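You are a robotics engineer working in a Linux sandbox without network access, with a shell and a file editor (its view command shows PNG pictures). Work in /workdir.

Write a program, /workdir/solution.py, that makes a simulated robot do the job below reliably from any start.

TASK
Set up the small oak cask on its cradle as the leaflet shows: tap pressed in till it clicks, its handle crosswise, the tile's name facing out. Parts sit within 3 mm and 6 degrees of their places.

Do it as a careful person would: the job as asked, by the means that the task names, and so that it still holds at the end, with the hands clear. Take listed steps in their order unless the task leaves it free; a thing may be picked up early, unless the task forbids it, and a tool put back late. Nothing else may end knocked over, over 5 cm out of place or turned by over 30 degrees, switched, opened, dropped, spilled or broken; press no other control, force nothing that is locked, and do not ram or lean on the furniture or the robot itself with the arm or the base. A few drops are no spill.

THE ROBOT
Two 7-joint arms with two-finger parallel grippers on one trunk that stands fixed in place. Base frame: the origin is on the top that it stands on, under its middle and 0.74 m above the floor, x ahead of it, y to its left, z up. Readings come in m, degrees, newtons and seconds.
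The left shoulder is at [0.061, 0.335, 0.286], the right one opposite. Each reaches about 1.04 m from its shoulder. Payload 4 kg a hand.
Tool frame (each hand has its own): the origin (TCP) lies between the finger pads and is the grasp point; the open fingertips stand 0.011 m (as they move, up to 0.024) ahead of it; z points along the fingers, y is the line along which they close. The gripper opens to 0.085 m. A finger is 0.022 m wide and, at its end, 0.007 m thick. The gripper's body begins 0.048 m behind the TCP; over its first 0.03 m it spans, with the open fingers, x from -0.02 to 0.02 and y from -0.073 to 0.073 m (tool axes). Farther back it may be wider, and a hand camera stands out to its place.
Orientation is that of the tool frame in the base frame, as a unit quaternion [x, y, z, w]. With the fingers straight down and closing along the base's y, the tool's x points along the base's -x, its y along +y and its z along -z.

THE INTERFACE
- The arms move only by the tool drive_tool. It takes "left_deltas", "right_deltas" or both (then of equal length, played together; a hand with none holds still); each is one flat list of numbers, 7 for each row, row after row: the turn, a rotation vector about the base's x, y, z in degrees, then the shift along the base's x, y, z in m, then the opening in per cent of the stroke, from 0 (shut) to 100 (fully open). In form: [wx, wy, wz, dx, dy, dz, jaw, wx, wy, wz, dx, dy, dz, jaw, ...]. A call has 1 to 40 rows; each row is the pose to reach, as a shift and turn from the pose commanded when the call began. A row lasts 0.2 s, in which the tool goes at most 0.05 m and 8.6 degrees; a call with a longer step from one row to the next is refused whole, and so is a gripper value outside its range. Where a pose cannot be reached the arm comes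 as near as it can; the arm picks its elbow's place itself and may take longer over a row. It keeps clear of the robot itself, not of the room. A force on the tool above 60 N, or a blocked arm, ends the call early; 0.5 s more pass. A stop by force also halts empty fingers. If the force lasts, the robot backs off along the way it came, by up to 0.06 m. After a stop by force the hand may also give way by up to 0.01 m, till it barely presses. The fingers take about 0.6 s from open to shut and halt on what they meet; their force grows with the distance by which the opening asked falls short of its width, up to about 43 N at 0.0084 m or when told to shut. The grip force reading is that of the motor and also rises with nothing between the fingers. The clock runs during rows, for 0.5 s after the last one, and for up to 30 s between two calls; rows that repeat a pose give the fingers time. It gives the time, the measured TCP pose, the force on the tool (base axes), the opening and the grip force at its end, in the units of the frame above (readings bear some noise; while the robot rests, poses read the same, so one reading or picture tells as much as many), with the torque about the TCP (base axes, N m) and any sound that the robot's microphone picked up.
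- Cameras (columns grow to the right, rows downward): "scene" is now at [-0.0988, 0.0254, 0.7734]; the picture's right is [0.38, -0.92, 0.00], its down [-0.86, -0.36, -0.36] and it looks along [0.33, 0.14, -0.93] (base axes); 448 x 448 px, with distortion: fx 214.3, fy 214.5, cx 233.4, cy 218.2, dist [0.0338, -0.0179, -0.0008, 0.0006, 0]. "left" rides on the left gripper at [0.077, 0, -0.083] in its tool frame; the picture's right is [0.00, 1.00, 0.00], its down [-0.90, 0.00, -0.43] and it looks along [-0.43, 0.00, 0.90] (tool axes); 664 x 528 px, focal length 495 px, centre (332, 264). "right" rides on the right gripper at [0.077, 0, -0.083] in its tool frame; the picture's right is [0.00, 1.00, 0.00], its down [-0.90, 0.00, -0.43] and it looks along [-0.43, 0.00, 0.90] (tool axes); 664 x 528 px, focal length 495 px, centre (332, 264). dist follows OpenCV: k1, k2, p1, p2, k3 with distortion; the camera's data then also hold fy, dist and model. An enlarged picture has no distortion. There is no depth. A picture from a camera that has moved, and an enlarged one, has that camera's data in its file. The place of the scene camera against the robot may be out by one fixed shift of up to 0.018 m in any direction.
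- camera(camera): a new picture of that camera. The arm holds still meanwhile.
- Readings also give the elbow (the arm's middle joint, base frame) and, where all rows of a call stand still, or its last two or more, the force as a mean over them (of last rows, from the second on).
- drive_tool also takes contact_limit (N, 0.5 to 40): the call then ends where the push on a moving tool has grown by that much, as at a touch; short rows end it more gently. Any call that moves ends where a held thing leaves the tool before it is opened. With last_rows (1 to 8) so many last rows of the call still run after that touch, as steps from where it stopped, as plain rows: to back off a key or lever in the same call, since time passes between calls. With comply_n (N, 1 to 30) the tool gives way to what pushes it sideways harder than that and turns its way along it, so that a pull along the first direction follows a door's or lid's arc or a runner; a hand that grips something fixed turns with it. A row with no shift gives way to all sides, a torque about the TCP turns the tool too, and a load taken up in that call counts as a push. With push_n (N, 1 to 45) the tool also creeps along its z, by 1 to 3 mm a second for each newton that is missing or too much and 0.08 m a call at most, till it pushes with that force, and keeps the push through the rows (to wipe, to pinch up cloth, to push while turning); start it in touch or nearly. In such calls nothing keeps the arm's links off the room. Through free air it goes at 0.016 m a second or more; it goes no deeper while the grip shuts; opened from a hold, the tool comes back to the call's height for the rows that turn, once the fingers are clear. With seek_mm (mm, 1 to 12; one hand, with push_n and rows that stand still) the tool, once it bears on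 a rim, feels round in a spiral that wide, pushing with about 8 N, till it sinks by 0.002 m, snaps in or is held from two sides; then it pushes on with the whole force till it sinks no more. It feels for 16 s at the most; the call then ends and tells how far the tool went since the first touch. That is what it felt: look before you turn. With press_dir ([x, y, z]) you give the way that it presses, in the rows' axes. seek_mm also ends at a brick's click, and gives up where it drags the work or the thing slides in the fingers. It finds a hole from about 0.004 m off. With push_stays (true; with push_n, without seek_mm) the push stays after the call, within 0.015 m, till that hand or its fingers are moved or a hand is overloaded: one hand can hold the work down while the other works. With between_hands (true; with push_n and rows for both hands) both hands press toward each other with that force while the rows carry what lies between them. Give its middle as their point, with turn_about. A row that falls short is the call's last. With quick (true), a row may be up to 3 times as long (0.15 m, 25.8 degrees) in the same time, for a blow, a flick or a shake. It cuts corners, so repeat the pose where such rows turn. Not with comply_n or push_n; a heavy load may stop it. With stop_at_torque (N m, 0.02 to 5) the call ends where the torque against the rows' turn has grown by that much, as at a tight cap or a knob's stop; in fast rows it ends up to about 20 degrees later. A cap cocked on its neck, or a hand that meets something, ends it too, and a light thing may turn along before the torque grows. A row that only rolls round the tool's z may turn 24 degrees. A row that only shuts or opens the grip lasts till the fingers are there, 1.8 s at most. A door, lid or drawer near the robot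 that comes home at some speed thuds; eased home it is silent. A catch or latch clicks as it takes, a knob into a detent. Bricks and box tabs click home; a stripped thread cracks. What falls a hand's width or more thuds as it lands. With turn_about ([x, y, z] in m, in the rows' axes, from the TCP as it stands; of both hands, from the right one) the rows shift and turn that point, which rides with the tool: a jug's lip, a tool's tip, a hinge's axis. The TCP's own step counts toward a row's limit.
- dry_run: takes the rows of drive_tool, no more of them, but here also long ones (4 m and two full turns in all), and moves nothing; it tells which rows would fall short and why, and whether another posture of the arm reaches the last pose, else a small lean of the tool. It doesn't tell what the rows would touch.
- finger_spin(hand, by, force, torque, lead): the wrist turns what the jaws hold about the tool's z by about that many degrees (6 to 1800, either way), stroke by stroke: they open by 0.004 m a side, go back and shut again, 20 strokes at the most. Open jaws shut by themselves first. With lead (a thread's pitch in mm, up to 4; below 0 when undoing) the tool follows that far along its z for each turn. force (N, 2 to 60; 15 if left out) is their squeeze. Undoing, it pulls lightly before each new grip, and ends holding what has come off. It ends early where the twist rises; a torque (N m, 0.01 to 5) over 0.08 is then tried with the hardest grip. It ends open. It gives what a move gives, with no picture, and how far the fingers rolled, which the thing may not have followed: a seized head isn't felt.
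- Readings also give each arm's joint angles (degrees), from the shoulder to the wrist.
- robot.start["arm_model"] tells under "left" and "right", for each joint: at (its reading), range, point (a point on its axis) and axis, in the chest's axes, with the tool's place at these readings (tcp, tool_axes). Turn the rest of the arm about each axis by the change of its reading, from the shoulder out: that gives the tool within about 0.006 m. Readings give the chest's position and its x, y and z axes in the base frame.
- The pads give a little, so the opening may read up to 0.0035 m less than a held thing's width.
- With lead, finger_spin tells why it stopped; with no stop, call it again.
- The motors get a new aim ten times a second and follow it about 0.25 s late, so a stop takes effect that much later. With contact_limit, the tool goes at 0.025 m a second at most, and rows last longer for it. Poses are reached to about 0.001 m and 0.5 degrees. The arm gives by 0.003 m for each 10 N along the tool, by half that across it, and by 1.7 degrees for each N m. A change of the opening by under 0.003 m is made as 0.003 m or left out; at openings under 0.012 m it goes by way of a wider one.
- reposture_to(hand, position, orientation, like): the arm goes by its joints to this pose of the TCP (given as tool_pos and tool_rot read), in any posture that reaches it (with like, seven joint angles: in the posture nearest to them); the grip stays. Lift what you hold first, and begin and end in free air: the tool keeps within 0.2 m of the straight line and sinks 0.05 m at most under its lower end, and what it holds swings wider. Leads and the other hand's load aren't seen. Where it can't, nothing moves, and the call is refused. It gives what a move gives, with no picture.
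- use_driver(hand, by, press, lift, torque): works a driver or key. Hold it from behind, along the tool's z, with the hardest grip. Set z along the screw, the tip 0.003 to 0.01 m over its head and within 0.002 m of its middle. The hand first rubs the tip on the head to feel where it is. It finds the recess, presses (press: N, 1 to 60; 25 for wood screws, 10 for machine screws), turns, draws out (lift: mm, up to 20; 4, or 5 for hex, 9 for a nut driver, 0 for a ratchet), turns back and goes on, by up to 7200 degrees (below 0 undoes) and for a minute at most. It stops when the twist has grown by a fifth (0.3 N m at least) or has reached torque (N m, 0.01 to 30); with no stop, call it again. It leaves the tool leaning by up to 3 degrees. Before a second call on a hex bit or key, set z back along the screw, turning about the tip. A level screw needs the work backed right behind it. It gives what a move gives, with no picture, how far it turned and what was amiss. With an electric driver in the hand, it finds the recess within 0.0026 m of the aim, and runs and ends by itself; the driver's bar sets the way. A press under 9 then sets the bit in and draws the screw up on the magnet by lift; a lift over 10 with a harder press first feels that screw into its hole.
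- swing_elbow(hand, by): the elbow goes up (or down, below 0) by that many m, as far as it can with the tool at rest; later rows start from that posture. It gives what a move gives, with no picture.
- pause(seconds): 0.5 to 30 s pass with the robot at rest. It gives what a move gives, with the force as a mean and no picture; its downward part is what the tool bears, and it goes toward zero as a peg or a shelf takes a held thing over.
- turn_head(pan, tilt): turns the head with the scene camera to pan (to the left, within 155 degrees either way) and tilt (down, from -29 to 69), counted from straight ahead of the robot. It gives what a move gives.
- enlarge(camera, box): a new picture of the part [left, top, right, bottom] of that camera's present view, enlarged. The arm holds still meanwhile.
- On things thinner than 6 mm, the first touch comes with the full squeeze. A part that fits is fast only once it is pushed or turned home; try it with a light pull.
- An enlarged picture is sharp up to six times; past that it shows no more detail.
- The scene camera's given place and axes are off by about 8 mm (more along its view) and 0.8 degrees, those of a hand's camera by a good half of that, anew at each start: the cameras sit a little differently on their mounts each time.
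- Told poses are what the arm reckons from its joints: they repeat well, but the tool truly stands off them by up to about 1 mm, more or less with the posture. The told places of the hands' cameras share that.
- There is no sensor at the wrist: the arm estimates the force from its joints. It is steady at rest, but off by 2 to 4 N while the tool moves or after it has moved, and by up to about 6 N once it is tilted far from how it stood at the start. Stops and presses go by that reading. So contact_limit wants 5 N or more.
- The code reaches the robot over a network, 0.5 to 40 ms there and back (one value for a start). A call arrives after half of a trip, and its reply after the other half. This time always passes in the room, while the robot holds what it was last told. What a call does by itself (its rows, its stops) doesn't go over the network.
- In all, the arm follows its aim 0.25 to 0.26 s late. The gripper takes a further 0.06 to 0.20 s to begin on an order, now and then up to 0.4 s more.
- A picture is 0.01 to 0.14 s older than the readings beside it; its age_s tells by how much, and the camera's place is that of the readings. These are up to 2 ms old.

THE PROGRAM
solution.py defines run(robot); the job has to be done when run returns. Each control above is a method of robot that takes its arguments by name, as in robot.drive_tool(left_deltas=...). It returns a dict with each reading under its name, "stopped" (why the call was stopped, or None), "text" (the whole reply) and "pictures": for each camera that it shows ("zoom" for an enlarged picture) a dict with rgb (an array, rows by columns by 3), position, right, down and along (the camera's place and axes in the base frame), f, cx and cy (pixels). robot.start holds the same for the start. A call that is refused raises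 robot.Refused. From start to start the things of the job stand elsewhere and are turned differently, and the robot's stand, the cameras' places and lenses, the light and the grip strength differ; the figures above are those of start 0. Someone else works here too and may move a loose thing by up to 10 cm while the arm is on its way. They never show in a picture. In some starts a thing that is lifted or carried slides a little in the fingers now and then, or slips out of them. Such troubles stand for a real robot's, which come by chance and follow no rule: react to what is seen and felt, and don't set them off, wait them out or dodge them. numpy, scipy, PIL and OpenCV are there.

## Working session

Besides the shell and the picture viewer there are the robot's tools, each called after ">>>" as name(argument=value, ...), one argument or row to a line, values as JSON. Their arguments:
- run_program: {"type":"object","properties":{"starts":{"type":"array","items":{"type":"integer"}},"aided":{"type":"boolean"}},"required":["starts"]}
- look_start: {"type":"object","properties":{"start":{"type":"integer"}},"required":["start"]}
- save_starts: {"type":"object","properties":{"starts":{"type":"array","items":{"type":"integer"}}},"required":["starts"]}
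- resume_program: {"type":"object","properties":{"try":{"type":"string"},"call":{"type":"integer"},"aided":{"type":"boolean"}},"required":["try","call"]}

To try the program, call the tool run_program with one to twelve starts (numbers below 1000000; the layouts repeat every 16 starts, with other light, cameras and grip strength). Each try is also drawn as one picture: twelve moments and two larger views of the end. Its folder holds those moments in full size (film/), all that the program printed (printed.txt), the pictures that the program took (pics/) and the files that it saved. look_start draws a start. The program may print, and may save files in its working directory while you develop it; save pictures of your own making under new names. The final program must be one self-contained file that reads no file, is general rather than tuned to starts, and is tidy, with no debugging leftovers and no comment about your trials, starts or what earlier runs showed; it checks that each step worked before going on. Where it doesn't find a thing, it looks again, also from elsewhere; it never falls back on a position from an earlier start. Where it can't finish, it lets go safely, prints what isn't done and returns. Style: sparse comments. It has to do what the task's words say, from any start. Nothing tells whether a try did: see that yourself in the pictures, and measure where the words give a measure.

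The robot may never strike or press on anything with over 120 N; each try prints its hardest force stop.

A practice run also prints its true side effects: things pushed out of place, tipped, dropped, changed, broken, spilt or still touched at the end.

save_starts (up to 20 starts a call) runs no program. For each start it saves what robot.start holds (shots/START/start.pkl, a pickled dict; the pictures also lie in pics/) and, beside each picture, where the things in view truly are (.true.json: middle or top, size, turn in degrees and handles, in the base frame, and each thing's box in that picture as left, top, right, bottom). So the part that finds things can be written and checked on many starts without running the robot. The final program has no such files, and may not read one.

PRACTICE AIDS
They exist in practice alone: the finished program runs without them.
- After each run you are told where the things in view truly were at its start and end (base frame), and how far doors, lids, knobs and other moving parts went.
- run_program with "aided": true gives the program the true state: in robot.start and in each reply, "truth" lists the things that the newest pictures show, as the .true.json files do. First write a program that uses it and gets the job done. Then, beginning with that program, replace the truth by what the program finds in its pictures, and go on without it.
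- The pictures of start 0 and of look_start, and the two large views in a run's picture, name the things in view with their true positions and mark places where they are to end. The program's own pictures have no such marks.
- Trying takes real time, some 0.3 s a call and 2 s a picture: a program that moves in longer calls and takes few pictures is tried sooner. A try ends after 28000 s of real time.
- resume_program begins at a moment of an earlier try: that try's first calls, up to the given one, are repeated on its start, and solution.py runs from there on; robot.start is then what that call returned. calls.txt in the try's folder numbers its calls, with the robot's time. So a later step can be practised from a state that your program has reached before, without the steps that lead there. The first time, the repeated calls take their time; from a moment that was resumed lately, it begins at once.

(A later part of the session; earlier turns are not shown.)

```bash
cd /workdir && cat src/50_bench.py src/60_job.py
```

```text
# ---------------------------------------------------------------- what is on the bench

STANDING = (3, 3, 0.05, 0.05, 0.05, 2)
CHOCKED = (3, 3, 1, 0.05, 0.05, 2)
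SEATED = (0.7, 0.7, 0.4, 1.5, 1.5, 1.5)
BLUE, BROWN, ORANGE = (-2, -0.35), (0.12, 1.2), (0.55, 2)
UPRIGHT = np.eye(4)
UNSEEN = shift(0, 0, -1)
SEEN, GLIMPSED = 0.42, 0.3


class Part(Body):
    """A thing of the job: it lies on the bench in one of its rest poses, sits in a seat of its parent, or is held."""

    def __init__(self, name, shape, warmth=None, rests=(), parent=None, seat=UNSEEN):
        super().__init__(shape, seat, SEATED if parent else STANDING, parent)
        self.name, self.warmth, self.rests = name, warmth, rests

    @property
    def held(self):
        return isinstance(self.parent, Hand)

    def sit(self, parent, seat, sigma):
        now = inv(parent.place) @ self.place
        self.expect(parent, seat, sigma)
        self.T = now

    def come_loose(self):
        self.expect(None, self.place, LOOSE)

    def stand(self, T):
        """Takes T, put square on the bench, as its pose."""
        rest = min(self.rests, key=lambda rest: apart(pose(rest[:3, :3]), pose(T[:3, :3]))[1])
        self.expect(None, flat(T[0, 3], T[1, 3], yaw_of(T @ inv(rest))) @ rest, STANDING)


def fixtures():
    """The camera pole's foot and the arms' columns."""
    s = Shape(20)
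    s.lathe([(47, 0), (47, 30), (38, 31), (38, 80)])
    s.box((-100, 78), (-30, 30), (78, 96))
    s.lathe([(30, 96), (22, 400)], at=shift(-0.02, 0, 0))
    for y in (0.33, -0.33):
        s.lathe([(48, 0), (48, 200), (62, 230), (62, 340)], at=shift(0.06, y, 0))
    return Body(s.finish(), np.eye(4))


class Bench:
    """The hands, the parts, and what the cameras have shown of them."""

    def __init__(self, robot):
        self.readings = dict(robot.start, sounds=[])
        self.left = Hand(robot, 'left', self.readings, hover(30, 0, (0.36, 0.64, 0.3)))
        self.right = Hand(robot, 'right', self.readings, hover(30, 0, (0.4, -0.25, 0.3)))
        self.fixtures = fixtures()
        self.cradle = Part('cradle', cradle_shape(), BROWN, turned(UPRIGHT, 5, 90))
        self.cask = Part('cask', cask_shape(), BROWN, turned(shift(0, 0, 0.0743), 8, 176))
        self.cup = Part('cup', cup_shape(), ORANGE, [UPRIGHT])
        self.tile_holder = Part('tile holder', holder_shape(150), BLUE, turned(UPRIGHT, 6, 180, 90))
        self.tap_holder = Part('tap holder', holder_shape(210), BLUE, turned(UPRIGHT, 5, 180, 90))
        self.tile = Part('tile', tile_shape(), parent=self.tile_holder, seat=shift(-0.03, 0, 0.014))
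        self.peg = Part('vent peg', peg_shape(), parent=self.tile_holder, seat=shift(0.045, 0, 0.013))
        self.tap = Part('tap', tap_shape(), parent=self.tap_holder, seat=flat(-0.0345, 0, 180, 0.0365) @ turn(EY, 2))
        self.handle = Part('handle', handle_shape(), parent=self.tap_holder, seat=shift(0.02, 0, 0.01))
        self.bung = Part('bung', bung_shape(), parent=self.tap_holder, seat=shift(0.075, 0, 0.014))
        self.parts = [self.cradle, self.cask, self.cup, self.tile_holder, self.tap_holder,
                      self.tile, self.tap, self.handle, self.bung, self.peg]

    def clearance(self, points, without=(), weights=1):
        """The least distance of these points from the bench and what is on it, up to 0.03 m."""
        room = np.minimum(points[:, 2], 0.03)
        for body in (self.fixtures, *self.parts):
            local = carry(inv(body.place), points)
            near = ((local > body.shape.low - 0.03) & (local < body.shape.high + 0.03)).all(1)
            if body not in without and near.any():
                room[near] = np.minimum(room[near], -body.shape.depth(local[near]) * MM)
        return (room * weights).min()

    def room_for(self, tool, width, without=()):
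        points, weights = hull(width)
        return self.clearance(carry(tool, points), without, weights)

    def room_along(self, way, width, without=()):
        return min(self.room_for(T, width, without) for T in interpolate(way, 0.012, 6))

    def in_sight(self, tool, part):
        """Whether a hand's camera has a free view of the part between its fingers."""
        def hides(body, behind, ahead):
            M = inv(body.place)
            return body.shape.hides((M @ back(tool, behind) @ CAMERA)[:3, 3], carry(M @ tool, [ahead * EZ]))[0]

        others = (body for body in self.parts if body is not part)
        return not (hides(self.fixtures, 0, 0.04) or any(hides(body, 0.03, 0.01) for body in others))

    def study(self, view, *wanted):
        """Fits these parts, and what they sit on, to a picture; gives each one's agreement with it."""
        parts = list(dict.fromkeys(link for part in wanted for link in part.chain))
        shown = []
        for part in parts:
            before = part.T
            if part is part.chain[0]:
                part.prior = before
            follow = follow_slide if part.parent is view.hand else follow_sag if part.held else lock_on
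            if follow(view, part, self.parts) > 0.4:
                shown.append(part)
            else:
                part.T = before
        fit([(view, part) for part in shown], [*parts, view.slack], self.parts, (3, 2, 2))
        view.hand.bias = inv(view.hand.told) @ view.tool
        return {part: agreement(view, part, self.parts) for part in parts}

    def see(self, hand, *wanted, on=None, least=SEEN):
        """Takes a picture in which these parts have to show about where they are expected, and what they go on."""
        scores = self.study(hand.look(), *filter(None, (on, *wanted)))
        if on and max(scores[link] for link in on.chain) < SEEN:
            raise Missing(on)
        for part in wanted:
            if scores[part] < least:
                raise Missing(part)

    def discover(self, view, part, centre, radius):
        score, T = search(view, part, part.rests, centre, radius)
        if score > 0.68:
            part.stand(T)
        return score > 0.68

    def survey(self, hand, wanted, viewpoints):
        """Finds each wanted part about the middle of its area, and with the same pictures the camera's mount."""
        views, missing = [], dict(wanted)
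        for viewpoint in viewpoints:
            hand.travel([gaze(*viewpoint)])
            views.append(hand.look())
            if len(views) == 1:
                seat_camera(views[0])
            missing = {part: area for part, area in missing.items() if not self.discover(views[-1], part, *area)}
            if not missing and len(views) > 2:
                break
        else:
            raise Trouble(f'found no {" or ".join(part.name for part in missing)}')
        pairs = [(view, part) for view in views for part in wanted]
        fit(pairs, [*wanted, *(view.slack for view in views)], self.parts, (8, 5))
        pairs = [pair for pair in pairs if agreement(*pair, self.parts) > 0.5]
        pairs += [(view, view.fingers) for view in views]
        fit(pairs, [hand.mount, *wanted, *(view.slack for view in views)], self.parts, (4, 3, 2, 2))
        for part in wanted:
            self.face_round(part, views)

    def face_round(self, holder, views):
        """Turns a holder end for end where the parts in it then agree better with the pictures."""
        def score(T):
            holder.stand(T)
            return sum(agreement(view, part, self.parts) for view in views for part in contents)

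        contents = [part for part in self.parts if part.parent is holder]
        holder.stand(max((holder.T, holder.T @ turn(EZ, 180)), key=score))

    def viewpoints(self, hand, target, distance, sides, slants):
        """Those poses looking at target that the arm can take in free air."""
        poses = [gaze(target, distance, side, slant) for slant in slants for side in sides]
        return [T for T in poses if hand.arm.follow([T])[1] > -5 and self.room_for(T, 0.085) > 0.025]


# ---------------------------------------------------------------- how each part is held and where it goes

def grip(side, lean, tip, width):
    """The tool's pose on a part, from where its fingertips are (mm)."""
    return back(hover(side, lean, np.array(tip) * MM), fingertip(width * MM))


@dataclass
class Grip:
    """The tool's pose on a part; the jaws open by spare beyond its width, and let go of it short of its seat."""
    hold: np.ndarray
    width: float
    cost: float
    spare: float = 0.02
    short: float = 0.0

    @property
    def opening(self):
        return min(self.width + self.spare, 0.085)

    @property
    def release(self):
        return self.opening - self.spare / 3


def grips(sides, leans, tip, width):
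    return [Grip(grip(side, lean, tip, width), width * MM, abs(lean - leans[0]) / 4)
            for side in sides for lean in leans]


@dataclass
class Fitting:
    """A part goes into seat on its support, from depth (m) along out, and is pressed at butt (mm) with force (N).

    It is set in once no more than the share leeway of that depth is left, and straight within limit (degrees).
    """
    part: Part
    hand: Hand
    grips: list
    support: Part
    seat: np.ndarray
    depth: float
    turns: tuple = (0,)
    butt: tuple = (0, 0, 0)
    force: float = 0
    out: tuple = (0, 0, 1)
    steady: bool = False
    clicks: bool = False
    leeway: float = 0.4
    play: tuple = LOOSE
    limit: float = 4
    grip: Grip = None
    source: np.ndarray = None

    def goal(self, height=0.0):
        return self.support.place @ self.seat @ shift(height * np.array(self.out))

    @property
    def proud(self):
        return (inv(self.goal()) @ self.part.place)[:3, 3] @ self.out

    @property
    def fast(self):
        return self.clicks and not self.force

    @property
    def askew(self):
        """A part that has yet to click may droop, but must not be twisted, since it cannot be turned afterwards."""
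        if self.clicks and not self.fast:
            return self.proud > 0.003 or abs(np.degrees(untwist(inv(self.seat) @ self.part.T)[3:] @ self.out)) > 3.5
        distance, degrees = apart(self.part.T, self.seat)
        return distance > 0.003 or degrees > self.limit

    def way_in(self, option, goal):
        """The tool's poses from above the seat till the part is pressed home."""
        end = above(goal, option.short) @ option.hold
        entry = goal @ shift((self.depth + 0.025) * np.array(self.out)) @ option.hold
        return [entry, end, back(end, 0.04), goal @ self.thumb(option.hold)]

    def thumb(self, hold):
        """The pose on the part of shut fingers that press on its butt; beside the other hand they lean as in hold."""
        hold = hold if self.steady else hover(yaw_of(hold))
        corner = 0.007 * np.clip(-5 * hold[:3, 0] @ self.out, -1, 1) * hold[:3, 0]
        return back(pose(hold[:3, :3], np.array(self.butt) * MM - corner), fingertip(0))


ROUND = tuple(range(0, 360, 30))
LEANS = (0, -15, 15, -30, 30)
SADDLE = shift(0, 0, 0.1183)
LAID = (1, 3, 2, 2, 3, 2)
SADDLED = (0.4, 3, 0.3, 0.3, 2, 0.3)
PINCHED = (3, 3, 3, 3, 2, 3)
RIM = shift(0, -0.072, 0.05)
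SAG = RIM @ turn(EX, -11.7) @ shift(0, 0.074, -0.049)
HALF_SAG = between(np.eye(4), SAG, 0.5)
HOLD_DOWN = 44
NUDGES = ((0, 0), (0, 0), (2, 0), (-2, 0), (0, 1.2), (0, -1.2), (4, 0), (-4, 0))


def rim_grip(slew):
    """The tool's pose on the cask with the top of the rim at -y between the pads, slew degrees off its axis."""
    a, side = np.radians(abs(slew)), np.sign(slew)
    tip = np.array([-side * slew ** 2 / 270, -71.9 - 6.3 * np.sin(a) + 4.7 * np.cos(a), 49.3]) * MM
    ahead = np.array([-side * np.sin(a), np.cos(a), 0])
    return back(frame(ahead, side * np.cross(ahead, EZ), tip), fingertip(0.01))


def slope(T):
    """By how many degrees the cask's end at -y is raised."""
    return angle(T[:3, 1], EZ) - 90


def unrolled(T, seat):
    """The cask's pose as it would be with its bung hole on top; if it stands on end, on top once it is laid in seat."""
    return pose(None, T[:3, 3]) @ frame(T[:3, 1], EZ if slope(T) < 65 else seat[:3, 1]) @ inv(ALONG_Y)


def tipped(rest, degrees, drawn=0.0):
    """The cask's pose with its end at -y raised over the far saddle's edge, and drawn back over that by so many mm."""
    def heel(y):
        return shift(0, y * MM, -belly(y) * MM)

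    return rest @ heel(50) @ turn(EX, -degrees) @ inv(heel(50 + drawn))


def way_up(rest):
    """The cask's poses off its chock, tipped so that it hangs under the pinch with little leverage on it."""
    way = [tipped(rest, degrees, degrees) for degrees in max(25 - slope(rest), 0) * np.array([0.28, 0.64, 1])]
    return [*way, above(way[-1], 0.028)]


def way_over(rest, seat):
    """The cask's poses on from there, till it hangs just over its seat."""
    degrees = max(36 - slope(rest), 0)
    top = tipped(rest, degrees, 0.83 * degrees)
    return [above(top, max(0.085, 0.19 - top[2, 3])), above(tipped(seat, 36), 0.075), above(tipped(seat, 25), 0.03)]


def tile_grips():
    return [Grip(grip(side, lean, (way * lean / 3, 0, 18), 8.2), 0.0082, abs(lean) / 4)
            for side, way in ((0, -1), (180, 1)) for lean in LEANS]


def tap_grips():
    on_block = grips((180,), (20, 15, 25, 10, 30), (0, 0, -7), 23.8)
    on_block += grips((0,), (-30, -35, -40, -45), (3, 0, -6), 23.8)
    on_shank = [Grip(turn(EX, roll) @ grip(180, lean, (26 + 0.3 * lean, 0, abs(roll) / 3 - 9), 19),
                     0.0195, 10 + abs(roll) / 2, 0.01)
                for roll in (-15, -11, -7, 7, 11, 15) for lean in (10, 15, 20)]
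    return on_block + on_shank


def handle_grips():
    on_faces = [Grip(grip(side, lean, (0, 0, 30), 10), 0.01, 15 + abs(lean) / 4, 0.0055, 0.01)
                for side in (90, 270) for lean in range(-25, 26, 5)]
    return grips((0, 180), (*LEANS, -10, 10), (0, 0, 23), 38) + on_faces


# ---------------------------------------------------------------- the job

class Job(Bench):
    def __init__(self, robot):
        super().__init__(robot)
        self.held_down = False
        self.fittings = {job.part: job for job in (
            Fitting(self.tile, self.right, tile_grips(), self.cradle, flat(0.088, 0, 90, 0.014), 0.01),
            Fitting(self.cup, self.right, grips(ROUND, LEANS[:3], (0, 0, 10), 55.5),
                    self.cradle, shift(0, 0.1163, 0.012), 0.004, ROUND, leeway=0.85),
            Fitting(self.tap, self.left, tap_grips(), self.cask, flat(0, 0.1165, -90, -0.0265), 0.018,
                    butt=(-13, 0, -3), force=52, out=(-1, 0, 0), steady=True, clicks=True,
                    play=(1.5, 1.5, 2, 8, 3, 3), limit=6),
            Fitting(self.handle, self.left, handle_grips(), self.tap, shift(0, 0, -0.0063), 0.0177,
                    (0, 180), (0, 0, 44), 16, steady=True),
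            Fitting(self.bung, self.left, grips(ROUND, LEANS, (0, 0, 20), 27.2),
                    self.cask, shift(0, 0, 0.046), 0.016, ROUND, (0, 0, 34), 34, leeway=0.6),
            Fitting(self.peg, self.right, grips(ROUND, LEANS, (0, 0, 22), 12.7),
                    self.bung, shift(0, 0, 0.016), 0.018, ROUND, (0, 0, 40), 16))}

    def other(self, hand):
        return self.right if hand is self.left else self.left

    def park(self, hand):
        if hand is self.right:
            self.let_up()
        hand.stand_at(hand.home)

    def look_round(self):
        def over(x, y):
            return np.array([x, y, 0])

        self.survey(self.left, {self.tap_holder: (over(0.28, 0.52), 0.26)},
                    [(over(0.27, 0.49), 0.52, 0), (over(0.27, 0.47), 0.44, -70, 15), (over(0.27, 0.47), 0.36, 70, 20),
                     (over(0.33, 0.68), 0.5, 40), (over(0.35, 0.33), 0.5, -40)])
        self.park(self.left)
        self.survey(self.right, {self.cradle: (over(0.3, 0.17), 0.2), self.cask: (over(0.11, 0.16), 0.16),
                                 self.cup: (over(0.3, -0.08), 0.25), self.tile_holder: (over(0.16, -0.1), 0.22)},
                    [(over(0.24, 0.17), 0.52, 90), (over(0.25, -0.03), 0.54, 30), (over(0.25, 0.12), 0.42, -10, 20),
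                     (over(0.25, -0.15), 0.5, 90), (over(0.36, 0.05), 0.55, 0)])

    # ------------------------------------------------------------ small parts

    def plan(self, job):
        """Picks the grip and the turn in the seat that leave most room for gripper, camera and arm; gives the path."""
        part, rooms, plans = job.part, {}, []

        def room(tool, opening):
            key = np.round(tool, 4).tobytes()
            if key not in rooms:
                rooms[key] = min(self.room_for(tool, opening, (part,)) / MM, 14)
                rooms[key] -= 10 * (not self.in_sight(tool, part))
            return rooms[key]

        for option in job.grips:
            for yaw in job.turns:
                goal = job.goal() @ turn(EZ, yaw)
                start, end = part.place @ option.hold, above(goal, option.short) @ option.hold
                least = min(room(start, option.opening), room(end, option.release))
                if least > 0:
                    path = [back(start, 0.05), start, above(start, 0.1), above(between(start, end, 0.5), 0.08),
                            *job.way_in(option, goal)]
                    worth = job.hand.arm.follow(path)[1] - option.cost - apart(start, end)[1] / 30
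                    plans.append((least + 2 * min(least, 4) + worth, option, yaw, path))
        score, job.grip, yaw, path = max(plans, key=itemgetter(0), default=(-100, None, 0, None))
        if score < -50:
            raise Trouble(f'no room to take the {part.name}')
        job.seat = job.seat @ turn(EZ, yaw)
        return path

    def grasp(self, job):
        part, hand = job.part, job.hand
        hand.travel(self.plan(job))
        self.see(hand, part)
        try:
            hand.move(back(part.place @ job.grip.hold, 0.035), opening=job.grip.opening)
            hand.move(part.place @ job.grip.hold, step=0.006)
            self.see(hand, part)
            hand.open(0)
            if abs(hand.width - job.grip.width) > 0.003:
                hand.open(job.grip.opening)
                raise Trouble(f'missed the {part.name}')
        except Trouble:
            for option in job.grips:
                option.cost += 8 * (apart(option.hold, job.grip.hold)[1] < 20)
            raise
        job.source, T = part.place, inv(hand.place) @ part.place
        centred = shift(0, -carry(T, job.grip.hold[:3, 3])[1], 0) @ T
        part.expect(hand, centred, HELD)

    def take(self, job):
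        self.grasp(job)
        job.hand.move(above(job.hand.place, 0.025), step=0.006)

    def carry_to(self, hand, part, goal):
        """Carries the held part to goal over the lowest way that is clear."""
        end = goal @ inv(part.T)
        load = carry(part.T, part.shape.edges(EX + EY + EZ)[0])
        for height in np.arange(max(hand.place[2, 3], end[2, 3]) + 0.01, 0.4, 0.02):
            way = [above(T, height - T[2, 3]) for T in (hand.place, end)]
            if all(min(self.room_for(T, hand.width, (part,)), self.clearance(carry(T, load), (part,))) > 0.018
                   for T in interpolate(way, 0.025, 10)):
                break
        hand.move(*way, end, step=0.025, swing=5)

    def try_in(self, job, nudge):
        """One gentle try at the seat, off the aim by nudge (mm along and across the camera's line of sight)."""
        part, hand = job.part, job.hand

        def tool_at(height, aside=(0, 0, 0)):
            return shift(aside) @ job.goal(height) @ inv(part.T)

        hand.move(tool_at(job.depth + 0.007), step=0.008)
        if self.study(hand.look(), job.support, part)[part] < GLIMPSED:
            raise Missing(part)
        out = job.goal()[:3, :3] @ job.out
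        across = unit(np.cross(out, hand.place[:3, 0] + hand.place[:3, 2] / 2))
        aside = (nudge[0] * np.cross(across, out) + nudge[1] * across) * MM
        hand.move(tool_at(job.depth + 0.002, aside), step=0.003)
        hand.zero()
        hand.reach(tool_at(max(job.depth - 0.007, -0.001), aside), step=0.002)
        if job.proud < job.depth - 0.002 and job.depth > 0.007 and hand.load @ out < 9:
            hand.reach(tool_at(job.grip.short - 0.001, aside / 2), step=0.003)
            for deeper in range(3, 12, 2):
                if job.clicks and hand.load @ out < 4:
                    hand.reach(tool_at(-deeper * MM, aside / 2), step=0.002)
        return job.proud < job.grip.short + job.leeway * (job.depth - job.grip.short)

    def set_in(self, job):
        """Feeds the held part into its seat; one that has slid far back between the fingers is let fall into it."""
        part, hand = job.part, job.hand
        self.carry_to(hand, part, job.goal(job.depth + 0.03))
        self.see(hand, part, on=job.support, least=GLIMPSED)
        if (slid := (job.grip.hold - inv(part.T))[2, 3] * job.out[2]) > 0.012:
            hand.move(job.goal(job.grip.short + slid) @ inv(part.T), step=0.003)
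            return self.let_go(job, slid)
        try:
            if not any(self.try_in(job, nudge) for nudge in NUDGES):
                raise Trouble(f'the {part.name} did not go in')
        except Trouble:
            if hand.width > job.grip.width / 2:
                hand.reach(job.goal(job.depth + 0.03) @ inv(part.T), step=0.008)
            raise
        self.let_go(job)

    def let_go(self, job, slid=0.0):
        part, hand = job.part, job.hand
        part.sit(job.support, job.seat, job.play)
        part.T = above(part.T, -job.grip.short - slid)
        hand.open(job.grip.release)
        hand.move(back(hand.place, 0.04), step=0.012)
        self.see(hand, part)

    def straighten(self, job):
        """Turns a part that sits askew to its seat, without drawing it out."""
        self.grasp(job)
        job.hand.reach(job.goal(job.grip.short - 0.001) @ inv(job.part.T), step=0.002, swing=1)
        self.let_go(job)
        job.limit = min(job.limit + 1, 6)

    def press_home(self, job):
        """Presses the part in with shut fingers; one that clicks, till it does."""
        hand, heard = job.hand, len(self.readings['sounds'])
        out = job.goal()[:3, :3] @ job.out
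        thumb = job.goal(max(job.proud, 0)) @ job.thumb(job.grip.hold)
        lifted = shift(0.007 * out) @ thumb
        hand.move(back(lifted, 0.03), step=0.012, opening=0)
        hand.move(lifted, step=0.008)
        hand.zero()
        hand.reach(thumb, step=0.003)

        def press(force):
            backing = {self.right: HOLD_DOWN * EZ - job.clicks * np.clip(force - 12, 0, 26) * out}
            bear({hand: force * out, **(backing if job.steady else {})})

        def clicked():
            return any('snap' in sound or 'click' in sound for sound in self.readings['sounds'][heard:])

        for force in np.arange(10, job.force + 1, 6):
            press(force)
            if clicked() or apart(hand.place, thumb)[0] > 0.016:
                break
        for _ in range(4):
            press(0)
            if hand.load @ out < 5:
                break
        hand.reach(lifted, back(lifted, 0.03), step=0.008)
        hand.open(job.grip.opening)
        if job.clicks and clicked():
            job.part.expect(job.support, job.seat, np.where(np.r_[0, 0, 0, job.out], job.play, SEATED))
            job.force = 0
        self.see(hand, job.part)
        if job.clicks and not job.fast:
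            raise Trouble(f'the {job.part.name} did not click')

    def back_up(self, job):
        if job.steady and job.force:
            self.hold_down()

    def fit_part(self, part):
        job = self.fittings[part]
        in_hand, seated = part.held, part.parent is job.support
        if not (job.steady and job.force):
            self.park(self.other(job.hand))
        if not seated:
            if not in_hand:
                self.take(job)
            self.back_up(job)
            if in_hand:
                job.hand.travel([above(T, 0.03) for T in job.way_in(job.grip, job.goal())])
            self.set_in(job)
        if job.askew and not job.fast and (seated or job.clicks):
            self.back_up(job)
            self.straighten(job)
        if job.force:
            self.back_up(job)
            self.press_home(job)
        self.confirm(job)

    def confirm(self, job):
        if job.askew:
            if apart(job.part.T, job.seat)[0] > max(job.depth / 2, 0.003):
                job.part.come_loose()
            raise Trouble(f'the {job.part.name} does not sit right')
        job.part.sit(job.support, job.seat, SEATED)
        job.force = 0

    def read_tile(self):
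        """Finds out which face of the tile bears the name."""
        tile = self.tile
        for _ in range(2):
            facing = yaw_of(tile.place) - 90
            sides = facing + np.array([0, 25, -25, 50, -50])
            for viewpoint in self.viewpoints(self.right, carry(tile.place, 0.024 * EZ), 0.24, sides, (40, 30))[:1]:
                self.right.travel([viewpoint])
                view = self.right.look()
                if self.study(view, tile)[tile] < SEEN:
                    raise Missing(tile)
                if printed(view, tile):
                    return
            tile.expect(tile.parent, tile.T @ turn(EZ, 180), SEATED)
        raise Trouble('saw no name on the tile')
```

```bash
cd /workdir && cat src/40_arm.py src/45_hand.py src/65_cask.py
```

```text
# ---------------------------------------------------------------- arms

def hover(side, lean=0.0, at=(0, 0, 0)):
    """A downward tool pose with the camera toward azimuth side; lean tips the wrist toward the camera's side."""
    return shift(at) @ turn(EZ, side) @ turn(EY, lean) @ turn(EX, 180)


def gaze(target, distance, side, slant=0.0):
    """The tool pose whose camera looks at target from azimuth side, slant degrees off the vertical."""
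    T = hover(side, slant - 25.5)
    camera = T @ CAMERA
    return shift(target - distance * camera[:3, 2] - camera[:3, 3]) @ T


def back(T, distance):
    return T @ shift(0, 0, -distance)


def above(T, height):
    return shift(0, 0, height) @ T


def euler(order, angles):
    return Rotation.from_euler(order, angles).as_matrix()


class Arm:
    """An arm's joint angles in closed form, good to a few degrees."""
    SWIVELS = np.radians(np.arange(-90, 91, 10))

    def __init__(self, start, name):
        model = start['arm_model'][name]
        points = np.array(model['point']) @ start['chest axes'] + start['chest position']
        self.shoulder = np.r_[points[0, :2], points[1, 2]]
        self.upper, self.fore = np.linalg.norm(points[[3, 5]] - points[[1, 3]], axis=1)
        self.reach = np.linalg.norm(np.subtract(model['tcp'], model['point'][5]))
        self.low, self.high = np.array(model['range']).T
        self.inward = 0.18 if name == 'left' else 0.4
        up = np.sign(model['axis'][0][2])
        self.signs = np.array([up, 1, -up, 1, -up, 1, -up])

    def postures(self, T):
        """Joint angles for each swivel of the elbow and either wrist flip, and the degrees left to the nearest limit.

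        An elbow that swings in toward the other arm counts as at a limit.
        """
        wrist = back(T, self.reach)[:3, 3] - self.shoulder
        span = np.clip(np.linalg.norm(wrist), 0.12, self.upper + self.fore - 1e-4)
        line = unit(wrist)
        along = (span ** 2 + self.upper ** 2 - self.fore ** 2) / (2 * span)
        up = unit(EZ - line * line[2])
        round_ = np.outer(np.cos(self.SWIVELS), up) + np.outer(np.sin(self.SWIVELS), np.cross(line, up))
        elbow = along * line + np.sqrt(self.upper ** 2 - along ** 2) * round_
        q = np.zeros((len(elbow), 7))
        q[:, 0], q[:, 1] = np.arctan2(elbow[:, 1], elbow[:, 0]), np.arccos(elbow[:, 2] / self.upper)
        behind = elbow[:, :2] @ wrist[:2] < 0
        q[behind, 0] += np.pi
        q[behind, 1] *= -1
        fore = np.einsum('nji,nj->ni', euler('ZY', q[:, :2]), unit(span * line - elbow))
        q[:, 2], q[:, 3] = np.arctan2(fore[:, 1], fore[:, 0]), np.arccos(fore[:, 2])
        rest = (euler('ZY', q[:, :2]) @ euler('ZY', q[:, 2:4])).transpose(0, 2, 1) @ T[:3, :3] @ np.diag([-1, -1, 1])
        q[:, 4], q[:, 5] = np.arctan2(rest[:, 1, 2], rest[:, 0, 2]), np.arccos(np.clip(rest[:, 2, 2], -1, 1))
        q[:, 6] = np.arctan2(rest[:, 2, 1], -rest[:, 2, 0])
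        flipped = q * [1, 1, 1, 1, 1, -1, 1] + np.pi * np.array([0, 0, 0, 0, 1, 0, 1])
        q = (np.degrees(np.vstack([q, flipped])) * self.signs + 180) % 360 - 180
        margin = np.minimum(q - self.low, self.high - q)
        margin[:, 3] = np.minimum(2 * margin[:, 3], q[:, 3] - 15)
        aside = self.inward + np.sign(self.shoulder[1]) * elbow[:, 1]
        return q, np.minimum(margin.min(1), np.tile(3 + 500 * aside, 2))

    def follow(self, path):
        """The best posture to begin a chain of poses with, and its worth: below -50 where it cannot be followed."""
        q, margin = map(np.array, zip(*(self.postures(T) for T in path)))
        torn = (np.abs(np.diff(q, axis=0)) > 170).any((0, 2))
        least = margin.min(0) - 3
        worth = np.minimum(least, 15) - 100 * (torn | (least < 0))
        worth -= np.tile(np.abs(np.degrees(self.SWIVELS)), 2) / 4 + 0.02 * np.abs(q[0, :, 4])
        return q[0, worth.argmax()], worth.max()


def hull(width):
    """Points on a gripper's outside (tool frame), and how many times each one's distance from a thing counts."""
    def block(x, y, z):
        axes = [np.linspace(a, b, int(abs(b - a) / 11) + 2) for a, b in (x, y, z)]
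        P = grid(*axes)
        return P[sum(np.isin(P[:, i], axes[i][[0, -1]]) for i in range(3)) > 0]

    def barrel(radius, z):
        a, h = grid(np.arange(24) * np.pi / 12, np.arange(*z, 15)).T
        return np.c_[radius * np.cos(a), radius * np.sin(a), h]

    half, tip = width / MM / 2, fingertip(width) / MM
    pads = np.vstack([block((-9, 9), (s * half, s * (half + 6.6)), (tip - 37, tip - 1.5)) for s in (1, -1)])
    contour = np.array([(half + 12, tip - 24), (half + 31, tip - 47), (61 + 0.28 * half, -60), (61 + 0.16 * half, -85)])
    y, z = (np.interp(np.linspace(0, 3, 13), range(4), values) for values in contour.T)
    links = [np.c_[x * np.where(z < tip - 40, 14, 8), s * y, z] for x in (-1, 0, 1) for s in (1, -1)]
    body = np.vstack([*links, block((-20, 20), (-13 - half, 13 + half), (-78, tip - 52)),
                      block((-60, -30), (-20, 20), (-110, -70)), block((55, 95), (-22, 22), (-102, -60)),
                      block((30, 76), (-45, 45), (-170, -130)), barrel(40, (-150, -70)), barrel(48, (-370, -150))])
    return np.vstack([pads, body]) * MM, np.r_[np.full(len(pads), 3), np.ones(len(body))]


class Hand:
    """One arm with its gripper and camera."""
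    CRUISE = 0.29

    def __init__(self, robot, name, readings, home):
        self.robot, self.name, self.readings, self.home = robot, name, readings, home
        self.arm = Arm(robot.start, name)
        self.mount = Body(None, np.eye(4), (4, 4, 4, 0.5, 0.5, 0.5))
        self.bias, self.tare, self.jaw = np.eye(4), np.zeros(3), 100
        readings[f'{name}_aim'] = self.read('tool_pos')

    def call(self, control, **arguments):
        reply = getattr(self.robot, control)(**arguments)
        self.readings.update(reply)
        self.readings['sounds'] += [line for line in reply['text'].splitlines() if line.startswith('heard')]
        for name in ('left', 'right'):
            rows = arguments.get(f'{name}_deltas')
            if reply['stopped'] or name == arguments.get('hand') or rows and 'out of reach' in reply['text']:
                self.readings[f'{name}_aim'] = np.array(self.readings[f'{name}_tool_pos'])
            elif rows:
                self.readings[f'{name}_aim'] = self.readings[f'{name}_aim'] + rows[-4:-1]
        return reply

    def read(self, key):
        return np.array(self.readings[f'{self.name}_{key}'], float)

    @property
    def told(self):
        return pose(Rotation.from_quat(self.read('tool_rot')).as_matrix(), self.read('tool_pos'))

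    @property
    def place(self):
        """The tool's told pose, corrected by the last picture."""
        return self.told @ self.bias

    @property
    def width(self):
        return float(self.read('grip_width'))

    @property
    def load(self):
        return self.read('ft_force') - self.tare

    def zero(self):
        self.tare = self.read('ft_force')

    def deltas(self, rows, begin):
        turns = [Rotation.from_matrix(T[:3, :3] @ begin[:3, :3].T).as_rotvec(degrees=True) for T in rows]
        return [float(v) for w, T in zip(turns, rows) for v in (*w, *(T[:3, 3] - begin[:3, 3]), self.jaw)]

    def drive(self, rows, begin, **how):
        return self.call('drive_tool', **{f'{self.name}_deltas': self.deltas(rows, begin)}, **how)

    def reach(self, *way, step=0.035, swing=7.0, opening=None, **how):
        """Drives the tool straight from pose to pose; tells whether it got there."""
        if opening is not None:
            self.jaw = float(np.clip(opening / 0.085 * 100, 0, 100))
        lag = self.read('aim') - self.read('tool_pos')
        begin = shift(lag if np.linalg.norm(lag) > 0.002 else lag / 2) @ self.place
        rows = interpolate([begin, *way], step, swing)
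        rows.append(rows[-1])
        for i in range(0, len(rows), 40):
            if self.drive(rows[i:i + 40], begin, **how)['stopped']:
                return False
            begin = rows[i:i + 40][-1]
        distance, degrees = apart(self.place, begin)
        return distance < 0.008 and degrees < 4

    def move(self, *way, **how):
        if not self.reach(*way, **how):
            raise Trouble(f'the {self.name} hand was stopped on its way')

    def open(self, opening):
        self.jaw = float(np.clip(opening / 0.085 * 100, 0, 100))
        self.drive([np.eye(4)] * 3, np.eye(4))

    def overhead(self, T):
        """T raised to cruising height, and moved in or out where the arm would be stretched or cramped there."""
        top = above(T, max(0, self.CRUISE - T[2, 3]))
        wrist = back(top, self.arm.reach)[:3, 3] - self.arm.shoulder
        span = np.linalg.norm(wrist)
        return shift(1.2 * (np.clip(span, 0.25, 0.66) - span) * unit(wrist * [1, 1, 0])) @ top

    def reposture(self, *path):
        """Goes by the joints to the first pose of path; tells whether its posture can follow the rest."""
        posture, _ = self.arm.follow(path)
        try:
            reply = self.call('reposture_to', hand=self.name, position=path[0][:3, 3].tolist(), like=posture.tolist(),
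                              orientation=Rotation.from_matrix(path[0][:3, :3]).as_quat().tolist())
        except self.robot.Refused:
            return False
        if reply['stopped']:
            raise Trouble(f'the {self.name} hand was stopped on its way')
        return np.abs(self.read('joint angles') - posture)[3:].max() < 50

    def travel(self, path):
        """Goes over everything to the first pose of path, by a detour where there is no straight way."""
        over = self.overhead(path[0])
        if (climb := self.CRUISE - self.place[2, 3]) > 0.02:
            self.reach(above(self.place, 0.3 * climb), self.overhead(self.place))
        self.bias = np.eye(4)
        for detour in ([], [self.home], [above(over, 0.08), *path], [above(self.home, 0.08)]):
            if detour:
                self.reposture(*detour)
            if self.reposture(over, *path):
                break
        else:
            self.move(over)
        if apart(self.place, path[0])[0] > 0.003:
            self.move(path[0])

    def stand_at(self, T):
        distance, degrees = apart(self.place, T)
        if distance > 0.02 or degrees > 10:
            self.travel([T])

    def look(self):
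        return View(self.call('camera', camera=self.name)['pictures'][self.name], self)


def bear(loads):
    """Shifts the hands' aims together, so that each comes nearer to bearing its load (N, base axes)."""
    rows = {}
    for hand, load in loads.items():
        offset = np.clip((hand.load - load) * 0.5, -9, 9) * MM
        rows[f'{hand.name}_deltas'] = hand.deltas([shift(t * offset) for t in (0.3, 0.7, 1, 1)], np.eye(4))
    next(iter(loads)).call('drive_tool', **rows)
    # ------------------------------------------------------------ the cask

    def plan_cask(self, hand, rest, seat, way):
        """Picks the fingers' slew on the rim, to the front if there is room; gives their pose there and their path."""
        def room(*way):
            return min(self.room_along(way, 0.024) / MM, 8)

        def options(slew):
            hold = rim_grip(slew)
            start, *carried, end = (T @ hold for T in (rest, *way))
            approaches = (rest @ shift(x, -0.024, 0) @ hold for x in (0, 0.008, -0.008))
            least, near = max(((room(T, start), T) for T in approaches), key=itemgetter(0))
            least = min(least, self.room_for(end, 0.01, (self.cask,)) / MM)
            for swing, out in ((0, 0), (8, 0.01), (0, -0.01), (20, 0.03)) if least > 0 else ():
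                via = pose((turn(EZ, swing) @ near)[:3, :3], near[:3, 3] + [out, 0, 0.075])
                path = [above(seat @ hold, 0.125), via, near, start, *carried, end]
                worth = hand.arm.follow(path)[1]
                if worth > -50 and (clear := min(least, room(*path[:3]))) > 0:
                    yield 2 * clear + min(worth, 5) - abs(abs(slew) - 30) / 4, hold, path

        for side in np.sign(seat[0, 0]) * np.array([1, -1]):
            if plans := [plan for slew in range(10, 56, 5) for plan in options(side * slew)]:
                return max(plans, key=itemgetter(0))[1:]
        return None

    def watch_cradle(self, hand):
        side = 1 if hand is self.left else -1
        hand.stand_at(gaze(carry(self.cradle.T, (0, 0.04 * side, 0.11)), 0.34, 65 * side, 45))

    def take_cask(self, hand, rest, hold, path):
        """Pinches the top of a rim, since the belly is too wide for the jaws."""
        cask = self.cask
        cask.expect(None, rest, CHOCKED)
        hand.open(0.024)
        hand.travel(path)
        if hand is self.right:
            self.watch_cradle(self.left)
        hand.move(path[1])
        self.see(hand, cask)
        hand.move(cask.place @ inv(rest) @ path[2], step=0.02)
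        self.see(hand, cask)
        try:
            hand.move(cask.place @ hold, step=0.004, contact_limit=10)
            self.see(hand, cask)
            hand.open(0)
            if abs(hand.width - 0.01) > 0.003:
                raise Trouble('missed the cask')
        except Trouble:
            self.leave_rim(hand)
            raise

    def leave_rim(self, hand):
        hand.open(0.024)
        hand.reach(shift(-0.03 * self.cask.place[:3, 1]) @ hand.place, step=0.006)

    def carry_cask(self, hand, seat):
        """Hangs the cask over and lowers it on its heel; the wedge-shaped rim hinges in the pinch, by up to SAG."""
        cask, watcher = self.cask, self.other(hand)
        rest, pinch, width = cask.place, inv(hand.place) @ cask.place, hand.width
        cask.expect(hand, pinch @ SAG, PINCHED)

        def follow(relation, *way, **how):
            hand.move(*(T @ inv(relation) for T in way), **how)

        try:
            follow(pinch @ HALF_SAG, *way_up(rest), step=0.007, swing=2.5)
            if hand.width < min(width, 0.01) - 0.001:
                follow(pinch @ HALF_SAG, *way_up(rest)[-2::-1], rest, step=0.007, swing=2.5)
                cask.expect(None, rest, LOOSE)
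                raise Trouble('the cask slid in the pinch')
            follow(pinch @ HALF_SAG, *way_over(rest, seat), step=0.025, swing=4)
            self.watch_cradle(watcher)
            self.study(watcher.look(), self.cradle, cask)
            sunk = -np.degrees(untwist(inv(pinch @ HALF_SAG) @ cask.T)[3])
            cask.expect(hand, cask.T @ RIM @ turn(EX, sunk) @ inv(RIM), PINCHED)
            follow(cask.T, *(tipped(seat, degrees) for degrees in (25, 16, 7)), step=0.006, swing=2)
            self.study(watcher.look(), self.cradle, cask)
            follow(cask.T, above(seat, 0.001), step=0.003, swing=1.5)
            hand.reach(above(hand.place, -0.003), step=0.002)
        except Trouble as trouble:
            if cask.held and hand.width > 0.005:
                hand.reach(above(hand.place, -0.15), step=0.005, contact_limit=5)
            trouble.lost = cask
            raise
        finally:
            cask.come_loose()
            self.leave_rim(hand)

    def move_cask(self):
        """Carries the cask by its blind end with the right hand, or else by its tap end with the left."""
        cask = self.cask
        for hand, end in zip((self.right, self.left), ENDS):
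            seat = self.cradle.T @ SADDLE @ end
            rest = unrolled(cask.place @ end, seat)
            way = [T @ inv(HALF_SAG) for T in (*way_up(rest), *way_over(rest, seat), seat)]
            if plan := self.plan_cask(hand, rest, seat, way):
                break
        else:
            raise Trouble('no room to take the cask')
        try:
            self.take_cask(hand, rest, *plan)
            self.carry_cask(hand, seat)
        finally:
            cask.expect(None, cask.place @ end, LOOSE)
        if hand is self.left:
            self.park(self.right)

    def roll_cask(self, degrees):
        """Turns the cask in its saddles by the rim, with a part of its weight taken off them."""
        hand, cask, seat = self.right, self.cask, self.cradle.T @ SADDLE
        rest, rolls = unrolled(cask.place, seat), [turn(EY, t * degrees) for t in (0, 0.5, 1)]
        if not (plan := self.plan_cask(hand, rest, seat, [rest @ roll for roll in rolls])):
            raise Trouble('no room to turn the cask')
        self.take_cask(hand, rest, *plan)
        hold = inv(cask.place) @ hand.place
        hand.reach(*(above(cask.place @ roll @ hold, 0.001) for roll in rolls), step=0.004, swing=2)
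        self.leave_rim(hand)

    def tell_ends(self):
        """Looks into an end of the fallen cask, to tell the tap end from the blind one."""
        hand, cask = self.right, self.cask
        for T in sorted((cask.place @ end for end in ENDS), key=slope, reverse=True):
            sides = yaw_of(T @ turn(EZ, -90)) + np.array([0, 25, -25])
            slants = np.clip(np.array([55, 40]) - slope(T), 0, 55)
            for viewpoint in self.viewpoints(hand, carry(T, -0.05 * EY), 0.34, sides, slants)[:1]:
                hand.travel([viewpoint])
                view = hand.look()
                self.study(view, cask)
                find_roll(view, cask)
                return self.park(hand)

    @property
    def saddled(self):
        T = inv(self.cradle.T @ SADDLE) @ self.cask.place
        x, y, z = T[:3, 3] / MM
        return abs(x) < 2 and abs(y) < 6.5 and -5 < z < 2.5 and angle(T[:3, 1], EY) < 3.5

    def seat_cask(self):
        """Lays the cask in its saddles, and rolls it there if the bung hole is not on top."""
        cask = self.cask
        if not self.saddled:
            self.move_cask()
        for _ in range(9):
            self.watch_cradle(self.left)
            view = self.left.look()
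            cask.sit(self.cradle, SADDLE, LAID)
            self.study(view, cask)
            find_roll(view, cask)
            if self.study(view, cask)[cask] < SEEN:
                raise Missing(cask)
            if not self.saddled:
                break
            roll = np.degrees(untwist(cask.T)[4])
            if abs(roll) < 1.5:
                return cask.sit(self.cradle, SADDLE, SADDLED)
            self.roll_cask(np.clip(-roll, -25, 25))
        raise Trouble('the cask does not sit right')

    def hold_down(self):
        """Bears on the cask with open fingers, so that it neither slides nor tips under the other hand."""
        hand, astride = self.right, grip(-90, 10, (0, -22, 52.6), 64)
        if not self.held_down:
            hand.open(0.064)
            hand.travel([back(self.cask.place @ astride, 0.06), self.cask.place @ astride])
            self.see(hand, self.cask)
            hand.move(above(self.cask.place @ astride, 0.008), step=0.012)
            hand.zero()
            self.held_down = True
            hand.reach(above(self.cask.place @ astride, -0.003), step=0.003)
        for _ in range(8):
            if np.linalg.norm(hand.load - HOLD_DOWN * EZ) < 5:
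                return
            bear({hand: HOLD_DOWN * EZ})
        if hand.load[2] < HOLD_DOWN - 10:
            raise Trouble('could not hold the cask down')

    def let_up(self):
        if self.held_down:
            self.held_down = False
            self.right.reach(above(self.right.place, 0.005), step=0.0012, opening=0.074)

    def inspect(self, *parts):
        """Looks at the cradle from the front, where shifts along the cask show best."""
        self.park(self.right)
        self.left.open(0.085)
        self.left.travel([gaze(carry(self.cradle.T, (0, 0.03, 0.1)), 0.33, 10, 42)])
        self.see(self.left, self.cradle, *parts)

    def centre_cask(self, tolerance=0.0016):
        """Pushes the cask along its saddles, by the top of a rim, till it lies in their middle."""
        hand, end, give = self.left, 0, 0.0028
        for pushes in range(5):
            self.inspect(self.cask)
            offset = self.cask.T[1, 3]
            if abs(offset) < min(tolerance + 0.0003 * pushes, 0.0026):
                return
            give += np.clip(offset * end, -0.002, 0.002)
            end = np.sign(offset)
            touch = self.cradle.T @ SADDLE @ grip(90 * end, 0, (0, 91 * end, 41), 0)
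            clear = shift(self.cradle.T[:3, 1] * (offset + 0.005 * end)) @ touch
            hand.open(0)
            hand.travel([above(clear, 0.04), touch])
            self.see(hand, self.cask)
            touch = self.cask.place @ grip(90 * end, 0, (0, 91 * end, 41), 0)
            hand.move(shift(self.cradle.T[:3, 1] * 0.005 * end) @ touch, step=0.01)
            hand.reach(shift(-self.cradle.T[:3, 1] * (offset + give * end)) @ touch, step=0.001)
            hand.move(clear, step=0.003)
        raise Trouble('the cask is off the middle of the cradle')
```

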